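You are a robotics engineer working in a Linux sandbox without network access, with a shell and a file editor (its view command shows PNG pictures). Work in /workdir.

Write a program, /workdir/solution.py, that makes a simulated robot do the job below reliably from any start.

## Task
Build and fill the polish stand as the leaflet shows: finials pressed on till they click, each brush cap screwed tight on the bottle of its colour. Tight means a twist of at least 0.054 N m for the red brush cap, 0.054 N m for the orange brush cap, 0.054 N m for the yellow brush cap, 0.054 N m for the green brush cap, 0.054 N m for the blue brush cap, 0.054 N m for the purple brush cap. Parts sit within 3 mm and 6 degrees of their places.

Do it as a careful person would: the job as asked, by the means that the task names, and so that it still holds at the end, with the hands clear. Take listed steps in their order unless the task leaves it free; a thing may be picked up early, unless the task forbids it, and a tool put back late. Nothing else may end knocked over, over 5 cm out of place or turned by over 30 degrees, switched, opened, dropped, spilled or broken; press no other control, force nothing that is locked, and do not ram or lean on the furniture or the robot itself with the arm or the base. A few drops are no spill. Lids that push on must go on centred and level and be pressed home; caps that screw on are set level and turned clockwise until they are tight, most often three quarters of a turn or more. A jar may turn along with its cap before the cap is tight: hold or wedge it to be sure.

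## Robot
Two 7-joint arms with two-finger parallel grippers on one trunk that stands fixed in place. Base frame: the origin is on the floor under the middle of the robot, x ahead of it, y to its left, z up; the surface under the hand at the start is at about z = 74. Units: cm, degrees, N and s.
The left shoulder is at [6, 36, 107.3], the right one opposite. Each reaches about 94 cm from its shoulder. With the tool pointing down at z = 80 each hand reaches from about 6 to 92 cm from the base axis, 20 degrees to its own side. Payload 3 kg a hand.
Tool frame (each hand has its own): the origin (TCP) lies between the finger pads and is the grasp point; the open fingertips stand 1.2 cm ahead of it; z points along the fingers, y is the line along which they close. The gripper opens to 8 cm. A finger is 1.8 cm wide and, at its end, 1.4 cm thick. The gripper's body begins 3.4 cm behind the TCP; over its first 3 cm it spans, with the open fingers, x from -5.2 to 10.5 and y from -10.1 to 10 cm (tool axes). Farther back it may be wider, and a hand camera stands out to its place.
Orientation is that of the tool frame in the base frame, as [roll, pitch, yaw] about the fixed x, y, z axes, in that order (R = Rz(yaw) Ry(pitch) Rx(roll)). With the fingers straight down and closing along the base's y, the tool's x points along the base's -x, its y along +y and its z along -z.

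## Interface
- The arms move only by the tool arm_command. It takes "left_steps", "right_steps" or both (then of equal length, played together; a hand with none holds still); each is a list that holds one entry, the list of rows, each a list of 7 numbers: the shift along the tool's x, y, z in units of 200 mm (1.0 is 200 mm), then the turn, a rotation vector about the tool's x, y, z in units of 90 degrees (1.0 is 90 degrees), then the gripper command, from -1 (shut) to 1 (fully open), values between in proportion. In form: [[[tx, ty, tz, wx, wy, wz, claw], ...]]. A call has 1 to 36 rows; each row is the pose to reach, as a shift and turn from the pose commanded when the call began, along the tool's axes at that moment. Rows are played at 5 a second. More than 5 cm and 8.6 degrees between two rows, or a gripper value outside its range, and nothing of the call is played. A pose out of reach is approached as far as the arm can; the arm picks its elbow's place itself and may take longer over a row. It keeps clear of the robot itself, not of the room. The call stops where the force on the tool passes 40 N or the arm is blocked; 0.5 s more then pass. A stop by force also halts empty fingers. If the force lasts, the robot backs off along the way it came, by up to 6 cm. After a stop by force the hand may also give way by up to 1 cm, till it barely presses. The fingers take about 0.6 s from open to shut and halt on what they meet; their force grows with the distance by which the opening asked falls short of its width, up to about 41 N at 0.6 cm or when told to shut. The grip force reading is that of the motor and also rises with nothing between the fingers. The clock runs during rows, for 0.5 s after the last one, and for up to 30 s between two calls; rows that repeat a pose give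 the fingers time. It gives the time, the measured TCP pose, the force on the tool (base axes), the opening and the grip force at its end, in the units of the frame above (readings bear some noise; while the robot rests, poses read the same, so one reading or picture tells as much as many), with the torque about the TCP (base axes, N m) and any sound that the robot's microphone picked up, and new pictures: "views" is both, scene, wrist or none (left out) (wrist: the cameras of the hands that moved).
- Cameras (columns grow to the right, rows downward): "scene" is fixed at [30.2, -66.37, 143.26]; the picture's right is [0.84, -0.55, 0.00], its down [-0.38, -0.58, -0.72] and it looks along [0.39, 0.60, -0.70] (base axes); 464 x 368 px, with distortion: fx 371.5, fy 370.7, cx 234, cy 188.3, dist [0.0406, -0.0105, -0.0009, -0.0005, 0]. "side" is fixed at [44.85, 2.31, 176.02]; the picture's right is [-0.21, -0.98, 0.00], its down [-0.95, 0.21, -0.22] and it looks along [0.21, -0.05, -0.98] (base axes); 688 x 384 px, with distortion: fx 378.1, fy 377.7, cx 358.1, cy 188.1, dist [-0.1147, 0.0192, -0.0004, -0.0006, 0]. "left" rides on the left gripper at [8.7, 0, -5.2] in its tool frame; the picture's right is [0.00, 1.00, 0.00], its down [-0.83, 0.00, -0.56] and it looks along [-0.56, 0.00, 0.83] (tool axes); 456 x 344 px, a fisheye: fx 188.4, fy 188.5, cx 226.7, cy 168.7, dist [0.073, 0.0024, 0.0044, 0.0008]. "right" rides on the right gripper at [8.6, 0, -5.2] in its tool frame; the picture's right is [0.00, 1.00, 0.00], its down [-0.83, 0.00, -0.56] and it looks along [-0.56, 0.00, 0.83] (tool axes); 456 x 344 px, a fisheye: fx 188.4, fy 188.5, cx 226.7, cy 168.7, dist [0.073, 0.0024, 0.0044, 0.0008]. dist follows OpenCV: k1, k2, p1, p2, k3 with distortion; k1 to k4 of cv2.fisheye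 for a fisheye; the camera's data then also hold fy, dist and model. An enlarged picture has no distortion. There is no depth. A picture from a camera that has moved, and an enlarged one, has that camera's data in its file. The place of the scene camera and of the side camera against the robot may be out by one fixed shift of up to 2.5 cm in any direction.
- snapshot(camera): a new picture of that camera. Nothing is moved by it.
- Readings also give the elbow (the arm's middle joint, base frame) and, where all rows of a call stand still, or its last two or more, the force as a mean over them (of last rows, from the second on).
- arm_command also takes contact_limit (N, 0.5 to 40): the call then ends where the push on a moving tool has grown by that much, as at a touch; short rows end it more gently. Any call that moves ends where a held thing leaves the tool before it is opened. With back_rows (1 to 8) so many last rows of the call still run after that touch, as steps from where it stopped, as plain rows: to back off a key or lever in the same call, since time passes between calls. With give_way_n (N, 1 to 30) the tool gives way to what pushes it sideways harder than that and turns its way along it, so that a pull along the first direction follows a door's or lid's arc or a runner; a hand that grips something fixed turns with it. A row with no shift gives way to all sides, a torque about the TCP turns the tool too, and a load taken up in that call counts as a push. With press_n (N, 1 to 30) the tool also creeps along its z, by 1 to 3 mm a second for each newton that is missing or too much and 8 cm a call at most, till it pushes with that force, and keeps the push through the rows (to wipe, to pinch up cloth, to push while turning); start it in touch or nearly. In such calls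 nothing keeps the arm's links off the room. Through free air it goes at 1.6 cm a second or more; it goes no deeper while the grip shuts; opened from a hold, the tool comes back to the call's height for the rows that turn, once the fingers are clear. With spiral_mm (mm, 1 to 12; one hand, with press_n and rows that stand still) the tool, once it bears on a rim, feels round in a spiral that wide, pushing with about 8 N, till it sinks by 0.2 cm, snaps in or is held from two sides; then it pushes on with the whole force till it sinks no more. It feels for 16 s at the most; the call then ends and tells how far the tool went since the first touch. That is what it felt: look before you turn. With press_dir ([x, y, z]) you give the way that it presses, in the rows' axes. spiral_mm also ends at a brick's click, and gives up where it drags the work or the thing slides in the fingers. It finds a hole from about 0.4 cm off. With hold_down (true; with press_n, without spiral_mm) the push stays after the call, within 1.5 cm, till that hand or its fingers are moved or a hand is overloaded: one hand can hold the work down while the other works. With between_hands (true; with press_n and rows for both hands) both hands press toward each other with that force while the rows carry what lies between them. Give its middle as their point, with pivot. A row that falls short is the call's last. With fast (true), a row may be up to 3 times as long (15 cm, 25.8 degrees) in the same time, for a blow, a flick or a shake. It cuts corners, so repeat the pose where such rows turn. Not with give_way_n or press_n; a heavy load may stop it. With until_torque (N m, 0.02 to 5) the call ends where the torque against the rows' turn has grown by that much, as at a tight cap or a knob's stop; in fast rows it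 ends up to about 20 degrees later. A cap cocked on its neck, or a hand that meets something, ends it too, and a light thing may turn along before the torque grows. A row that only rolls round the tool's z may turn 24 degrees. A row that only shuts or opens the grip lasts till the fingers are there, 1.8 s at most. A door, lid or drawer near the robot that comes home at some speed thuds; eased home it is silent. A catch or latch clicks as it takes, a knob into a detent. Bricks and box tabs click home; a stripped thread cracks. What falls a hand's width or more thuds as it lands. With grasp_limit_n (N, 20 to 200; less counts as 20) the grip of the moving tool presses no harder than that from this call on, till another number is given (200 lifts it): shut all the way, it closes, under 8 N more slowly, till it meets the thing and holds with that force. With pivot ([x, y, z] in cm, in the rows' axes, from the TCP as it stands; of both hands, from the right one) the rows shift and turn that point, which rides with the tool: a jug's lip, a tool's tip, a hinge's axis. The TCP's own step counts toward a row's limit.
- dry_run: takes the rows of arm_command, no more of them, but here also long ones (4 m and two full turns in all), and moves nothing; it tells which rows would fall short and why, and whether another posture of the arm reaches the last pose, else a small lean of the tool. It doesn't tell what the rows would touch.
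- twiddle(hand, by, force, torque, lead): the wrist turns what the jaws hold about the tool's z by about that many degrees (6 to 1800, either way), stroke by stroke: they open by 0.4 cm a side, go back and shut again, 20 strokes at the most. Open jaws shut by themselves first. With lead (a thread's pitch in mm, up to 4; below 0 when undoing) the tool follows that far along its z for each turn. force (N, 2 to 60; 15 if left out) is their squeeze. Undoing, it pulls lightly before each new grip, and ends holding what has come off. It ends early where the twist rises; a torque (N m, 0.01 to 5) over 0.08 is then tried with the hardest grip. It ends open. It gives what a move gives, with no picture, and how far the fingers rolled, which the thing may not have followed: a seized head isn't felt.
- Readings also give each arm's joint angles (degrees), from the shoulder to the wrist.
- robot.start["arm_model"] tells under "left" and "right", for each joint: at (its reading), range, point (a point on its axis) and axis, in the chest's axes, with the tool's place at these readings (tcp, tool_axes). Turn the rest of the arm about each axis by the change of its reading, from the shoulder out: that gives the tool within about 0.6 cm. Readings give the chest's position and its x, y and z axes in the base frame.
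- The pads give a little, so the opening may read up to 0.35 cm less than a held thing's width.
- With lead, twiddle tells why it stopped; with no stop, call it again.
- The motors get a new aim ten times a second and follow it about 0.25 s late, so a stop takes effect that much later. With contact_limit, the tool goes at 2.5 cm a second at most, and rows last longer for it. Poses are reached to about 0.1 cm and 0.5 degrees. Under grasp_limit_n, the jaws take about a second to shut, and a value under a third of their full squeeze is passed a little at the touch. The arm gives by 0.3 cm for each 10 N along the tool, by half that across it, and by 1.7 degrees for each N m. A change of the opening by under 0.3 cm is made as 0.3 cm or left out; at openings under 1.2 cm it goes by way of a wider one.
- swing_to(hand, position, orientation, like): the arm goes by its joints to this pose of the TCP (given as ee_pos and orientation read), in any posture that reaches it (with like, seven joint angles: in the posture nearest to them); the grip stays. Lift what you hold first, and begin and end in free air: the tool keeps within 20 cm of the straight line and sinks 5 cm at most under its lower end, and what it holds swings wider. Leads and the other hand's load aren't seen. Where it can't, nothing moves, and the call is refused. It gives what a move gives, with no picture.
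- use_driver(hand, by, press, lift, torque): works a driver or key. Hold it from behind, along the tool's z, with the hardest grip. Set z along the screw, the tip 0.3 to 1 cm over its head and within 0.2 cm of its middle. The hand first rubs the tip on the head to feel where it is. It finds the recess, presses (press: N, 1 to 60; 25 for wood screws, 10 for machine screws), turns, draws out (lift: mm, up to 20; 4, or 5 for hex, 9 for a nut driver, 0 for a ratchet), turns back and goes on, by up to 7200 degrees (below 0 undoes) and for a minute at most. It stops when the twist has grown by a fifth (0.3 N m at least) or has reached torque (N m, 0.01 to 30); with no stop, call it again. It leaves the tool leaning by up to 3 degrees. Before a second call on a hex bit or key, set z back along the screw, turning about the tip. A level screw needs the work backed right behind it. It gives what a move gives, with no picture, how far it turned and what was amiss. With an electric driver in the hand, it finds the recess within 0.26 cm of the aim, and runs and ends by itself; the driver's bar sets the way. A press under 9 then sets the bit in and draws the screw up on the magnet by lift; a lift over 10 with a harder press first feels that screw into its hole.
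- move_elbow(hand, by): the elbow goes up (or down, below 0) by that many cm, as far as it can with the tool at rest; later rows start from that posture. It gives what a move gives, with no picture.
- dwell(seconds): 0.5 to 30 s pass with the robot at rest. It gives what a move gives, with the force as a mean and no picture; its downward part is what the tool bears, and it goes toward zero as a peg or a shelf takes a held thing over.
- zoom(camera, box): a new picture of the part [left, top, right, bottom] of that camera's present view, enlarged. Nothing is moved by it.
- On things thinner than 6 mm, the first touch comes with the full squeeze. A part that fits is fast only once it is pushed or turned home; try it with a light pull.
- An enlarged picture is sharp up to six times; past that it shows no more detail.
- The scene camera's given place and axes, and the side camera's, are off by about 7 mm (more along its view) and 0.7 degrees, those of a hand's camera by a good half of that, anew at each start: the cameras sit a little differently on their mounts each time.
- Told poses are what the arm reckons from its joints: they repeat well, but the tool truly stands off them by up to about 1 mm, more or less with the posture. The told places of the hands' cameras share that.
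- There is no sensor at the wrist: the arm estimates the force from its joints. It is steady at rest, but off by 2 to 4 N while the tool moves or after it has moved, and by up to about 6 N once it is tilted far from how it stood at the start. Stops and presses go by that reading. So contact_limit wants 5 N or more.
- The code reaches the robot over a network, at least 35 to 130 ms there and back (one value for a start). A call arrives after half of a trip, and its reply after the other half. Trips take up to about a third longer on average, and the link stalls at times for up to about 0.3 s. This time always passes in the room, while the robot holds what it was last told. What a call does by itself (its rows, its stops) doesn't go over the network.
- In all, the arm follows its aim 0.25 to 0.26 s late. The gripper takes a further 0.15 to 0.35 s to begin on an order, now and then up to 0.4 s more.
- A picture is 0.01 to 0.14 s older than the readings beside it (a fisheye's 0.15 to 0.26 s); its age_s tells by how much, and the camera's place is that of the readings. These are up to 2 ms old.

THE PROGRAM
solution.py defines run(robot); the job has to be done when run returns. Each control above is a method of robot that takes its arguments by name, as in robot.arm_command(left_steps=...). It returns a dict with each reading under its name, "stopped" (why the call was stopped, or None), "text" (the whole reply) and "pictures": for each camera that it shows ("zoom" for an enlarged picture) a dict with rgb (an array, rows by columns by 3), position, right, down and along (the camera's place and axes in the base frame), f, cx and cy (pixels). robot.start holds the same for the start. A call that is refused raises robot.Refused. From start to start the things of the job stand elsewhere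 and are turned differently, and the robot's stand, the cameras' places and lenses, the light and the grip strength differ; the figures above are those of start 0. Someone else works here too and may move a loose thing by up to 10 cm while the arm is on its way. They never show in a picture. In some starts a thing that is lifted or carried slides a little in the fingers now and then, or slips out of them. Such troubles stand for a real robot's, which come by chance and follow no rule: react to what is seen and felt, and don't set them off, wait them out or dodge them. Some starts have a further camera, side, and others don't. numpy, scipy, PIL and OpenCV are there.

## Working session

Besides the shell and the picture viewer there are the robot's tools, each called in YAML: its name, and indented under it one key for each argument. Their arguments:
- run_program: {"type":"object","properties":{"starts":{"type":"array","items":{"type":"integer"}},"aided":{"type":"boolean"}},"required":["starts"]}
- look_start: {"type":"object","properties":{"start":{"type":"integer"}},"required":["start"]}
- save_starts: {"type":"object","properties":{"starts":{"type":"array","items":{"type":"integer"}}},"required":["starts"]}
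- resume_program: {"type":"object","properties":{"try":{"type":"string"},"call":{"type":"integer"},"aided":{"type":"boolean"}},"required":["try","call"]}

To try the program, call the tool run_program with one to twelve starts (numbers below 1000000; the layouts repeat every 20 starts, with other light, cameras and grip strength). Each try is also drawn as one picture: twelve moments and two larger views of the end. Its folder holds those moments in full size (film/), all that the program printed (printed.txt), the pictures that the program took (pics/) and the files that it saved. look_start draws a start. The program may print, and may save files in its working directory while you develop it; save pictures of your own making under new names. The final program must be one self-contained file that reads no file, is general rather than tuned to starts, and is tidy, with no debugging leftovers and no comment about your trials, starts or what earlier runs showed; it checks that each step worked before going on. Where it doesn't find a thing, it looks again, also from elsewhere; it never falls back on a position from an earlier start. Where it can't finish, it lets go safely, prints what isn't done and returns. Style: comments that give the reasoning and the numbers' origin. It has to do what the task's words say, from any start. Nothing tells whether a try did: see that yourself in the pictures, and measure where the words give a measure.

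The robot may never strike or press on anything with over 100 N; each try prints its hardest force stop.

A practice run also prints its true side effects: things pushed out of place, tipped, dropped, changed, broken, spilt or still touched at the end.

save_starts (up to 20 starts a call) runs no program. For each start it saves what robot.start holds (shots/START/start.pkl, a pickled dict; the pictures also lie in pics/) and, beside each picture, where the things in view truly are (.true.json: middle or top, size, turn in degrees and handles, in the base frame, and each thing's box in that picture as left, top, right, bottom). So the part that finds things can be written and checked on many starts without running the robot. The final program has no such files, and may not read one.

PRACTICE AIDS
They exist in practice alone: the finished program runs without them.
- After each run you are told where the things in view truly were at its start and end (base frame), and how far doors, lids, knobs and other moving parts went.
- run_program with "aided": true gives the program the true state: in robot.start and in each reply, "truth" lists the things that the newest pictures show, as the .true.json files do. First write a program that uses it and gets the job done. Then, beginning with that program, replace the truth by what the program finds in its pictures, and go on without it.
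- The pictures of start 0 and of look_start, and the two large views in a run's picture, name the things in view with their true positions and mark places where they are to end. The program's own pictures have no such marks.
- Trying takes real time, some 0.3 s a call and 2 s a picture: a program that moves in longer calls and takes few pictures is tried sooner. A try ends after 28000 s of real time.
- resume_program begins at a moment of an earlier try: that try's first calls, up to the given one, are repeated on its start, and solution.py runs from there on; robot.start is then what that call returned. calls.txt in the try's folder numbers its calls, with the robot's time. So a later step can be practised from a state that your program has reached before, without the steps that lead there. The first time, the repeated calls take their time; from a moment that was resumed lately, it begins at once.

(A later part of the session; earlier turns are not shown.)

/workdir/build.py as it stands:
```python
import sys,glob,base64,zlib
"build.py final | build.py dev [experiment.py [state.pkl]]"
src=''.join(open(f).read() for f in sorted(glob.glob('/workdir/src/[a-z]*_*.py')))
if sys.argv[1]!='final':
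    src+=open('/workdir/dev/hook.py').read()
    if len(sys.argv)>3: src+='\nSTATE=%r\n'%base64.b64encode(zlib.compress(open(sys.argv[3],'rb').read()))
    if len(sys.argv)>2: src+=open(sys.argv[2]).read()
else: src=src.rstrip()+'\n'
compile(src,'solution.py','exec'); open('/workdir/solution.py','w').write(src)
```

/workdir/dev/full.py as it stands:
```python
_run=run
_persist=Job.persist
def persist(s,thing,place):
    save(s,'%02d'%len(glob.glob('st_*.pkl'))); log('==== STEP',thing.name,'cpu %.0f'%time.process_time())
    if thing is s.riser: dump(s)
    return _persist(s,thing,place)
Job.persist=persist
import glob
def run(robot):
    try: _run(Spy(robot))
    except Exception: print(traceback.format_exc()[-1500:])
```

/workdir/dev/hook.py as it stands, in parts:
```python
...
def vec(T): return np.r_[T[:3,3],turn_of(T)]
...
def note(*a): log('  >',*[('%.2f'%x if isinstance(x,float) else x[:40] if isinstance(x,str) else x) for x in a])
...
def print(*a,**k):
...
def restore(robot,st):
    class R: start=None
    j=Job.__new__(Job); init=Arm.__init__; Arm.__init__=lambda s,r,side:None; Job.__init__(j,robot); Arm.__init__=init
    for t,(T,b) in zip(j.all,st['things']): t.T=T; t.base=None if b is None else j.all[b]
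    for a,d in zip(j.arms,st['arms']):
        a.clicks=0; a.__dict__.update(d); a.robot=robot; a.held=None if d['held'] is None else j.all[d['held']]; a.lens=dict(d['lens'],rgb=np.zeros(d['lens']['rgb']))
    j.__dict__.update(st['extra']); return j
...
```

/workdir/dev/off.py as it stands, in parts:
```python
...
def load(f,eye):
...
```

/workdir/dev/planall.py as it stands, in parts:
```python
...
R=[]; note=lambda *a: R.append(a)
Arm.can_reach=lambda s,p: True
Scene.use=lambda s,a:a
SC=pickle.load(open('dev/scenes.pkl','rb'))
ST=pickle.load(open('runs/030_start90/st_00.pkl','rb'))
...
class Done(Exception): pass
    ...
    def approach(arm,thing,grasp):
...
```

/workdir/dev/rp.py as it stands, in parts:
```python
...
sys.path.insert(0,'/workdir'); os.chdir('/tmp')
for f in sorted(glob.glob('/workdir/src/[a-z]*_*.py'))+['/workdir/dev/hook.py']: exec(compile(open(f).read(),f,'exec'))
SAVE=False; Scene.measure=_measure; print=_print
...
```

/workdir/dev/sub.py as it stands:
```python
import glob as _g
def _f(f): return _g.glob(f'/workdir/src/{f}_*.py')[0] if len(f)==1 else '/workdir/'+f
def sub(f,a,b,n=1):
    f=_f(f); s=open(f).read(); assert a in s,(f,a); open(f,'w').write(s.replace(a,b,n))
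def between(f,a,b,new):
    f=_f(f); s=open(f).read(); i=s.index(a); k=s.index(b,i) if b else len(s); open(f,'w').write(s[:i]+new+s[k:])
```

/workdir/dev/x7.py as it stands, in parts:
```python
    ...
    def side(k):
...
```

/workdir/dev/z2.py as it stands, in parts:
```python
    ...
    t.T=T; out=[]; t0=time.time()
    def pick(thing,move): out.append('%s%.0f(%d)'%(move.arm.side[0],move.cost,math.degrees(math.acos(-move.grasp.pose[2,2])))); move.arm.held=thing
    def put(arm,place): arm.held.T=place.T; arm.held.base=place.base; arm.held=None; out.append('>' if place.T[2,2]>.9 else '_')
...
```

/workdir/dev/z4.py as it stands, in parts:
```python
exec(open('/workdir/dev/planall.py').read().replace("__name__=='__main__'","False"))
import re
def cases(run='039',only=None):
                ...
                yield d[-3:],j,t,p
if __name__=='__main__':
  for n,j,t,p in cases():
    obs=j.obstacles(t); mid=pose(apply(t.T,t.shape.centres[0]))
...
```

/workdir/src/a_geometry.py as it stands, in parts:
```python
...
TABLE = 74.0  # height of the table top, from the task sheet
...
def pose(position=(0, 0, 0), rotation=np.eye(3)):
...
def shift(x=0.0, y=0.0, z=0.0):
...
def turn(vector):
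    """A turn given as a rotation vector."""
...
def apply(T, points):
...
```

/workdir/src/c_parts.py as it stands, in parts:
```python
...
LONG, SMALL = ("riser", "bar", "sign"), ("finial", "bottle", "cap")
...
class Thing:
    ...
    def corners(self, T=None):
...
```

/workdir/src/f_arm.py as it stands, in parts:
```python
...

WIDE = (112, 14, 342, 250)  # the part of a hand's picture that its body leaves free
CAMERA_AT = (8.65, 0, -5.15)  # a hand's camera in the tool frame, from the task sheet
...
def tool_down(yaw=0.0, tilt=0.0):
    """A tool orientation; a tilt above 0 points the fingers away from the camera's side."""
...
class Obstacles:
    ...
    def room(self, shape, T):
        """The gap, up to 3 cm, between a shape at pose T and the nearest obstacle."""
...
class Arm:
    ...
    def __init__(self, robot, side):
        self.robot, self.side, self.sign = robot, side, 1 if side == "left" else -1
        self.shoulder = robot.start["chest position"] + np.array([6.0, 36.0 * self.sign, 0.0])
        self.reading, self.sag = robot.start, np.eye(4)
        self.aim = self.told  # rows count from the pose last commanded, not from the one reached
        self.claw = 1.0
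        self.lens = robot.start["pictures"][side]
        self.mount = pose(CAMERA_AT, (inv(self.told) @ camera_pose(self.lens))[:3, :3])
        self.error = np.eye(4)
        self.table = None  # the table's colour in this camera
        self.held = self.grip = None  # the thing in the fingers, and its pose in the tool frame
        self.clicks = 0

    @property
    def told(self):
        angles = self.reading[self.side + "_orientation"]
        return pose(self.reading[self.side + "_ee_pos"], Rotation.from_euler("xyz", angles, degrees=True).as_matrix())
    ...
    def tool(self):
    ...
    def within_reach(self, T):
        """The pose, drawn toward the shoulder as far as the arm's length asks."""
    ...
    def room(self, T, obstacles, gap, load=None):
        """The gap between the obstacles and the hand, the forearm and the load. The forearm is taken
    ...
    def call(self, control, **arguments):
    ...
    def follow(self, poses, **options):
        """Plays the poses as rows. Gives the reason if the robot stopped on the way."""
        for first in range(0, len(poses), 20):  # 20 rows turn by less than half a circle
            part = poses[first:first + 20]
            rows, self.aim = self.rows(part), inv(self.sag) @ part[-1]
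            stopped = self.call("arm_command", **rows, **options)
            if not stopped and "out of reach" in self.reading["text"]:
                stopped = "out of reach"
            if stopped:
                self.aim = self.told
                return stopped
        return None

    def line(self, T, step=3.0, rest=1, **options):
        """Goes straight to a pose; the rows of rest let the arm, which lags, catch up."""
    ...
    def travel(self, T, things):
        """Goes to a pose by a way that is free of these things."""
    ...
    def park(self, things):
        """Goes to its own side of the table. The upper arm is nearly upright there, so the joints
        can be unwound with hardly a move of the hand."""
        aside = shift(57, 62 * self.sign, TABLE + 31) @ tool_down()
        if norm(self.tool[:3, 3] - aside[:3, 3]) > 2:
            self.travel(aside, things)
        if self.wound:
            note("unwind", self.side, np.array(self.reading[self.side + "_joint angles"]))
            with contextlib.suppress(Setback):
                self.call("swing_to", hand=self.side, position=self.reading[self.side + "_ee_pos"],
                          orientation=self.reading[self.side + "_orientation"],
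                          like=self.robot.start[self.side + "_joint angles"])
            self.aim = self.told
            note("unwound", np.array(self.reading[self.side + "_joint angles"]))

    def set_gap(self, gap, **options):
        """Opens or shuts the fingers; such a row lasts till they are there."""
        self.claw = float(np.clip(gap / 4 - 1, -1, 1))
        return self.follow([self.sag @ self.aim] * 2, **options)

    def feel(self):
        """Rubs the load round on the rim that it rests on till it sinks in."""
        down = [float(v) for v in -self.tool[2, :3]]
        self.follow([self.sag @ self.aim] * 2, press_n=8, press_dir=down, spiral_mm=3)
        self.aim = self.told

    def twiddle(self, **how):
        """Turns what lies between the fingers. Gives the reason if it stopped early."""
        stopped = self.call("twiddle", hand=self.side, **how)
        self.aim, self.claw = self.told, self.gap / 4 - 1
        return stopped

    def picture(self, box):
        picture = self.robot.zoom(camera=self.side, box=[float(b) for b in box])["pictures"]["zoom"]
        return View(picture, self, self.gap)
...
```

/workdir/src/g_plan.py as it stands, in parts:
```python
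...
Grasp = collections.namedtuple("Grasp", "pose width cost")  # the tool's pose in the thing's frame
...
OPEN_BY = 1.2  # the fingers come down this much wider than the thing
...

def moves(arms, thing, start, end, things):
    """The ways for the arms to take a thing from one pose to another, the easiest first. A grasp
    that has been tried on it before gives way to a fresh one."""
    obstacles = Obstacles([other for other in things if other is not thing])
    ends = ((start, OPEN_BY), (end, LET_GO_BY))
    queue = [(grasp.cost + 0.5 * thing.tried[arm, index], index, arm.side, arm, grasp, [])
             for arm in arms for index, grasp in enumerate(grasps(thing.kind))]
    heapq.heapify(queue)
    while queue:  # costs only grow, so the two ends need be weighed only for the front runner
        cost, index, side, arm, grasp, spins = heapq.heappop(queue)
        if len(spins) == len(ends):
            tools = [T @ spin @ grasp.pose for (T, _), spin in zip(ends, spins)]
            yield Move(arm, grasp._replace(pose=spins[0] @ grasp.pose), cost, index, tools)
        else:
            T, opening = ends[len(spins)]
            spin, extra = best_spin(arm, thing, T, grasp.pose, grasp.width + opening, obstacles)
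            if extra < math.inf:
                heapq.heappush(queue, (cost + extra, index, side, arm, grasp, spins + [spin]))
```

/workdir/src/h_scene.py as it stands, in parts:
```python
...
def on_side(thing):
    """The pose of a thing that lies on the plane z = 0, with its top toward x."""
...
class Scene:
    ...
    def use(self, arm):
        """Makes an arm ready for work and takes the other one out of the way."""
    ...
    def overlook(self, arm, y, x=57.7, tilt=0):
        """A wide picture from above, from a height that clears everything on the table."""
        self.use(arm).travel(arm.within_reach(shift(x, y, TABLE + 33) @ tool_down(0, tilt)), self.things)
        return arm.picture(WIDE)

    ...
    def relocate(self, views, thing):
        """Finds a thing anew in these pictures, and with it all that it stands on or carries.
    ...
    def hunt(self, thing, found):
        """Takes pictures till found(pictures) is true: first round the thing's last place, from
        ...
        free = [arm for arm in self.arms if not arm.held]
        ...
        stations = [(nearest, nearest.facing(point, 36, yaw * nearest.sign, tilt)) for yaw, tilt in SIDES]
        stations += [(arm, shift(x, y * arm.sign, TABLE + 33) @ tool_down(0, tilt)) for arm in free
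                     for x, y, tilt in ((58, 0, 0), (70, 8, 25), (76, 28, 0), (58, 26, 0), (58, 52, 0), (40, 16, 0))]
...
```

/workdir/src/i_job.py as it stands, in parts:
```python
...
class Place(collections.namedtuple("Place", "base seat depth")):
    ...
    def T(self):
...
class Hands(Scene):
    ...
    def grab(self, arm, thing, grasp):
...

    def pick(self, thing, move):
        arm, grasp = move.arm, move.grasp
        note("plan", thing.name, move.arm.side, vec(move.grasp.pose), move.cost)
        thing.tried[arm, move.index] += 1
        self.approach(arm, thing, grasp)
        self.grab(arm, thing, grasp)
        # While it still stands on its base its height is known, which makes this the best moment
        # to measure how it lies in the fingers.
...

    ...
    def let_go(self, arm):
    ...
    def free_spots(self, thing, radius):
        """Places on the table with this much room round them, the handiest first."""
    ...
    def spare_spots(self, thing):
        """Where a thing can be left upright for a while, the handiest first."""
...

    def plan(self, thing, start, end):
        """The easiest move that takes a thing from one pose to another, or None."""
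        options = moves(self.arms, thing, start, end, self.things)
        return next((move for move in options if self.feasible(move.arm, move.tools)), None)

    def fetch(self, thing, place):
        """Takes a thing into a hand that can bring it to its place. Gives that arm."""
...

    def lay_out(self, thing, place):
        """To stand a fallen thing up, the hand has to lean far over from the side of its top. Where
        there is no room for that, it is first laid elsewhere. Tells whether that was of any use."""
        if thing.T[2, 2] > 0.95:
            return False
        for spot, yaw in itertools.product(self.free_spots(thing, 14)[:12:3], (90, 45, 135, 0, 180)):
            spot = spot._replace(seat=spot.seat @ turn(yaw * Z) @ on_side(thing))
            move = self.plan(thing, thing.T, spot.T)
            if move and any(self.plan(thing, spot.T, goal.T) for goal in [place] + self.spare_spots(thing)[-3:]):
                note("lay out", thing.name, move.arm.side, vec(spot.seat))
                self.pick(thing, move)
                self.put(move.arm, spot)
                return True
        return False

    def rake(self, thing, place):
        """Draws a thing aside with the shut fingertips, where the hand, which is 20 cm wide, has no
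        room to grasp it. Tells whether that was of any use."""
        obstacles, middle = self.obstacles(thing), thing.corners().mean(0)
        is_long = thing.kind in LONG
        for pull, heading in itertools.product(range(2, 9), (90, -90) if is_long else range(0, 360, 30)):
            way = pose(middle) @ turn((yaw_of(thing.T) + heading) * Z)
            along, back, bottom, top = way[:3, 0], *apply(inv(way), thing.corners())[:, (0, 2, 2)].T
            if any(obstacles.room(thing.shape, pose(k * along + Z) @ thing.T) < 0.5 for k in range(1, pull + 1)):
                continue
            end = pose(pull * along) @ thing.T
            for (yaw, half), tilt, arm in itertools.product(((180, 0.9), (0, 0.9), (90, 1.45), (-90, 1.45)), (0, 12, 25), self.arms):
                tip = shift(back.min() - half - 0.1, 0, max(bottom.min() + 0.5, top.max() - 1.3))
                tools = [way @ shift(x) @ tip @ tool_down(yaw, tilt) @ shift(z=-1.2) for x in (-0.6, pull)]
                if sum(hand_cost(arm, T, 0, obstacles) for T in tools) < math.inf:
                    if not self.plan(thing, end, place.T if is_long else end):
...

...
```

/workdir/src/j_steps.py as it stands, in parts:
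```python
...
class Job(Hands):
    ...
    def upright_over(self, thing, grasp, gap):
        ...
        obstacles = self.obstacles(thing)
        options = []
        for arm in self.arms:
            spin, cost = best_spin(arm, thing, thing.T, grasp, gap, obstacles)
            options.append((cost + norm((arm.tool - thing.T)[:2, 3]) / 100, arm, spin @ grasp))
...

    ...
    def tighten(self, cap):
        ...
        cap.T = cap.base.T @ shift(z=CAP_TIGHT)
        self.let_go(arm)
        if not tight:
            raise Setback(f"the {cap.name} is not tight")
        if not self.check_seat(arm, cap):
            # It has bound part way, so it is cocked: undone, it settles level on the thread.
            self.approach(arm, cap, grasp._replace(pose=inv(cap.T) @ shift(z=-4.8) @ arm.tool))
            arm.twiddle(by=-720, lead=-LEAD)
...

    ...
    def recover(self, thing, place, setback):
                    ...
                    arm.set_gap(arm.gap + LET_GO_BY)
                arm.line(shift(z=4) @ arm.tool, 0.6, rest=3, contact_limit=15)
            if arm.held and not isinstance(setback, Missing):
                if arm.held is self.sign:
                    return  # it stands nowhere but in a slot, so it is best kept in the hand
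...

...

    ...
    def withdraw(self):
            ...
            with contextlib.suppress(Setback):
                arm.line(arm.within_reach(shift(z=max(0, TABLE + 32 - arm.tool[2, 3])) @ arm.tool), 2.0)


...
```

```bash
cd /workdir && rm -rf src_bak_1310 && cp -r src src_bak_1310 && cat > /tmp/e1.py <<'EOF'
exec(open('/workdir/dev/sub.py').read())
# --- untangle
sub('f','''        self.clicks = 0

    @property
    def told''','''        self.clicks = 0
        self.tangled = False  # whether a joint has met its stop

    @property
    def told''')
sub('f','''                stopped = "out of reach"
''','''                stopped, self.tangled = "out of reach", True
''')
between('f','''        if self.wound:
            note("unwind"''','''    def set_gap''','''        if self.wound:
            self.swing(self.tool)

    def swing(self, T):
        """Goes by its joints to a pose, in the posture nearest to the one that it began with."""
        told = inv(self.sag) @ T
        note("swing", self.side, np.array(self.reading[self.side + "_joint angles"]))
        with contextlib.suppress(Setback):
            self.call("swing_to", hand=self.side, position=told[:3, 3].tolist(),
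                      orientation=Rotation.from_matrix(told[:3, :3]).as_euler("xyz", degrees=True).tolist(),
                      like=self.robot.start[self.side + "_joint angles"])
        self.aim = self.told
        note("swung", np.array(self.reading[self.side + "_joint angles"]))

    def rise(self):
        """Goes up to where nothing on the table is in the way, as far as the joints allow."""
        self.line(self.within_reach(shift(z=max(0, CLEAR - self.tool[2, 3])) @ self.tool), 2.0)

    def untangle(self):
        """A wrist that has turned over on its way through a steep pose does not come back by
        straight moves. A swing sinks by up to 5 cm, so it is made high up and with no long load."""
        if self.tangled and not (self.held and self.held.kind in LONG):
            self.rise()
            if self.tool[2, 3] > CLEAR - 8:
                self.swing(self.within_reach(shift(*self.tool[:2, 3], CLEAR) @ tool_down()))
        self.tangled = False

''')
sub('f','''WIDE = (112''','''CLEAR = TABLE + 33  # a height that clears everything on the table; the leaflet stands 26 tall
WIDE = (112''')
sub('h','''        """A wide picture from above, from a height that clears everything on the table."""
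        self.use(arm).travel(arm.within_reach(shift(x, y, TABLE + 33) @''','''        """A wide picture from above."""
        self.use(arm).travel(arm.within_reach(shift(x, y, CLEAR) @''')
sub('h','shift(x, y * arm.sign, TABLE + 33)','shift(x, y * arm.sign, CLEAR)')
sub('j','''                arm.line(arm.within_reach(shift(z=max(0, TABLE + 32 - arm.tool[2, 3])) @ arm.tool), 2.0)
''','''                arm.rise()
''')
sub('j','''                arm.line(shift(z=4) @ arm.tool, 0.6, rest=3, contact_limit=15)
''','''                arm.line(shift(z=4) @ arm.tool, 0.6, rest=3, contact_limit=15)
            arm.untangle()
''')
# --- skewed grasps
sub('g','''def moves(arms, thing, start, end, things):''','''def moves(arms, thing, start, end, things, wider=0.0):''')
sub('g','''((start, OPEN_BY), (end''','''((start, OPEN_BY + wider), (end''')
sub('i','''    def pick(self, thing, move):
        arm, grasp = move.arm, move.grasp''','''    def pick(self, thing, move, wider=0.0):
        """Grasps a thing and lifts it. With wider, the fingers come at it askew."""
        arm, grasp = move.arm, move.grasp''')
sub('i','''        self.approach(arm, thing, grasp)
        self.grab(arm, thing, grasp)
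        # While''','''        self.approach(arm, thing, Grasp(inv(thing.T) @ move.tools[0], grasp.width + wider, 0))
        self.grab(arm, thing, grasp)
        if wider:
            thing.T = arm.tool @ inv(grasp.pose)
        # While''')
sub('i','''    def plan(self, thing, start, end):
        """The easiest move that takes a thing from one pose to another, or None."""
        options = moves(self.arms, thing, start, end, self.things)''','''    def plan(self, thing, start, end, wider=0.0):
        """The easiest move that takes a thing from one pose to another, or None."""
        options = moves(self.arms, thing, start, end, self.things, wider)''')
sub('i','''        options = []
        for spot in self.spare_spots(thing):
            first''','''        options = []
        for spot in self.spare_spots(thing) if self.plan(thing, thing.T, thing.T) else ():
            first''')
between('i','''    def lay_out(''','''            way = pose(middle)''','''    def lay_out(self, thing, place):
        """To stand a fallen thing up, the hand has to lean far over from the side of its top. Where
        there is no room for that, it is first laid elsewhere. Tells whether that was of any use."""
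        middle = pose(apply(thing.T, thing.shape.centres[0]))
        for skew in (0, 15, -15, 30, -30) if thing.T[2, 2] < 0.95 else ():
            # The fingers may stand askew, since the thing turns with them as they shut.
            start, wider = middle @ turn(skew * Z) @ inv(middle) @ thing.T, abs(skew) / 22
            if not self.plan(thing, start, start, wider):
                continue
            goals = [place] + self.spare_spots(thing)[-3:]
            for spot, yaw in itertools.product(self.free_spots(thing, 14)[:12:3], (90, 45, 135, 0, 180)):
                spot = spot._replace(seat=spot.seat @ turn(yaw * Z) @ on_side(thing))
                move = self.plan(thing, start, spot.T, wider)
                if move and any(self.plan(thing, spot.T, goal.T) for goal in goals):
                    note("lay out", thing.name, skew, move.arm.side, vec(spot.seat))
                    self.pick(thing, move, wider)
                    self.put(move.arm, spot)
                    return True
        return False

    def rake(self, thing, place):
        """Draws a thing aside with the shut fingertips, where the hand, which is 20 cm wide, has no
        room to grasp it. Tells whether that was of any use."""
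        obstacles, middle = self.obstacles(thing), thing.corners().mean(0)
        is_long = thing.kind in LONG
        if not is_long and self.plan(thing, thing.T, thing.T):
            return False
        least = min(0.5, obstacles.room(thing.shape, pose(Z) @ thing.T) - 0.3)
        for pull, heading in itertools.product(range(2, 9), (90, -90) if is_long else range(0, 360, 15)):
''')
sub('i','''pose(k * along + Z) @ thing.T) < 0.5 for''','''pose(k * along + Z) @ thing.T) < least for''')
sub('i','''                    self.let_go(arm)
                    return True
        return False

    def pull_out''','''                    self.let_go(arm)
                    self.hunt(thing, lambda views: self.relocate(views, thing))
                    return True
        return False

    def pull_out''')
sub('dev/hook.py','a.clicks=0;','a.clicks=0; a.tangled=False;')
sub('dev/planall.py','def pick(thing,move):','def pick(thing,move,wider=0):')
sub('dev/planall.py','Scene.use=lambda s,a:a','Scene.use=lambda s,a:a\nScene.hunt=lambda s,*a:0')
sub('dev/z2.py','def pick(thing,move):','def pick(thing,move,wider=0):')
EOF
python3 /tmp/e1.py && cat > dev/z5.py <<'EOF'
exec(open('/workdir/dev/z4.py').read().replace("if __name__=='__main__':\n  for","if False:\n  for"))
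part=int(sys.argv[1])
for k,(n,j,t,p) in enumerate(cases()):
    if k%2!=part: continue
    out=[]; t0=time.time()
    def pick(thing,move,wider=0): out.append('%s%.0f(%d,w%.1f)'%(move.arm.side[0],move.cost,math.degrees(math.acos(-move.grasp.pose[2,2])),wider)); move.arm.held=thing
    def put(arm,place): arm.held.T=place.T; arm.held.base=place.base; arm.held=None; out.append('>' if place.T[2,2]>.9 else '_')
    j.pick,j.put=pick,put
    j.approach=lambda *a: out.append(str(R[-1])); j.let_go=lambda a:0
    for a in j.arms: a.go=lambda *a,**k:0
    xy=t.T[:3,3].round(1); up=t.T[2,2]
    try: j.fetch(t,p)
    except Setback: out.append('FAIL')
    print(n,t.name,xy,round(up,2),' '.join(out),'%.0fs'%(time.time()-t0),flush=True)
EOF
cat dev/rp.py | head -20; (timeout 550 python3 dev/z5.py 0 > /tmp/z5a.txt 2>&1 &) ; timeout 550 python3 dev/z5.py 1; sleep 20; cat /tmp/z5a.txt
```

```text
"replay helpers: loads all src and the hook, rebuilds a measure's inputs"
import sys,glob,pickle,os,time
sys.path.insert(0,'/workdir'); os.chdir('/tmp')
for f in sorted(glob.glob('/workdir/src/[a-z]*_*.py'))+['/workdir/dev/hook.py']: exec(compile(open(f).read(),f,'exec'))
SAVE=False; Scene.measure=_measure; print=_print
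os.chdir('/workdir')
from mont import mont
def view_of(d,n,arm,sag=np.eye(4),gap=8.0):
    v=View(pickle.load(open(f'{d}/p{n:03d}.pkl','rb')),arm,gap); v.sag=sag; v.n=n; return v
def replay(d,n):
    st,side,vs,subj=pickle.load(open(f'{d}/m{n:03d}.pkl','rb'))
    j=restore(None,st); arm=getattr(j,side)
    return j,arm,[view_of(d,k,arm,sag,gap) for k,sag,gap in vs],[j.all[i] for i in subj]
def big(v,subjects,things,z=2,box=None):
    g=v.image**(1/GAMMA); im=np.ascontiguousarray(np.clip(g[:,:,::-1]*(150/np.percentile(g,75)),0,255).astype(np.uint8))
    im=cv2.resize(im,None,fx=z,fy=z,interpolation=cv2.INTER_CUBIC)
    for t in subjects:
        P,tg,w=v.edges(t,things)
        if not len(P): continue
        ac,off,d=v.match(P,tg,3)
140 red bottle [66.1 12.6 75.2] -0.01 l6(105,w1.4) _ l6(65,w0.0) > r1(0,w0.0) 29s
145 yellow bottle [65.2 -7.8 78.9] 0.0 FAIL 24s
149 red bottle [78.4  6.9 75.6] -0.04 l6(105,w0.7) _ l5(65,w0.0) > l1(0,w0.0) 20s
151 yellow bottle [ 64.6 -13.1  78.8] 0.63 FAIL 10s
159 green bottle [67.8 13.6 75.3] -0.02 l5(89,w0.7) _ r5(65,w0.0) > r1(0,w0.0) 19s
140 purple bottle [72.6  0.2 75.2] -0.01 l5(89,w0.7) _ l6(65,w0.0) > l1(0,w0.0) 22s
144 blue bottle [63.6 -8.5 76.5] 0.03 FAIL 41s
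146 blue bottle [61.1 -9.  78.9] -0.01 l5(89,w1.4) _ l5(65,w0.0) 9s
149 orange bottle [ 59.8 -11.4  78.9] -0.02 r5(89,w1.4) _ l5(65,w0.0) > l1(0,w0.0) 29s
```

```bash
cd /workdir && cat /tmp/z5a.txt; python3 build.py dev dev/full.py
```

```text
140 purple bottle [72.6  0.2 75.2] -0.01 l5(89,w0.7) _ l6(65,w0.0) > l1(0,w0.0) 22s
144 blue bottle [63.6 -8.5 76.5] 0.03 FAIL 41s
146 blue bottle [61.1 -9.  78.9] -0.01 l5(89,w1.4) _ l5(65,w0.0) 9s
149 orange bottle [ 59.8 -11.4  78.9] -0.02 r5(89,w1.4) _ l5(65,w0.0) > l1(0,w0.0) 29s
```

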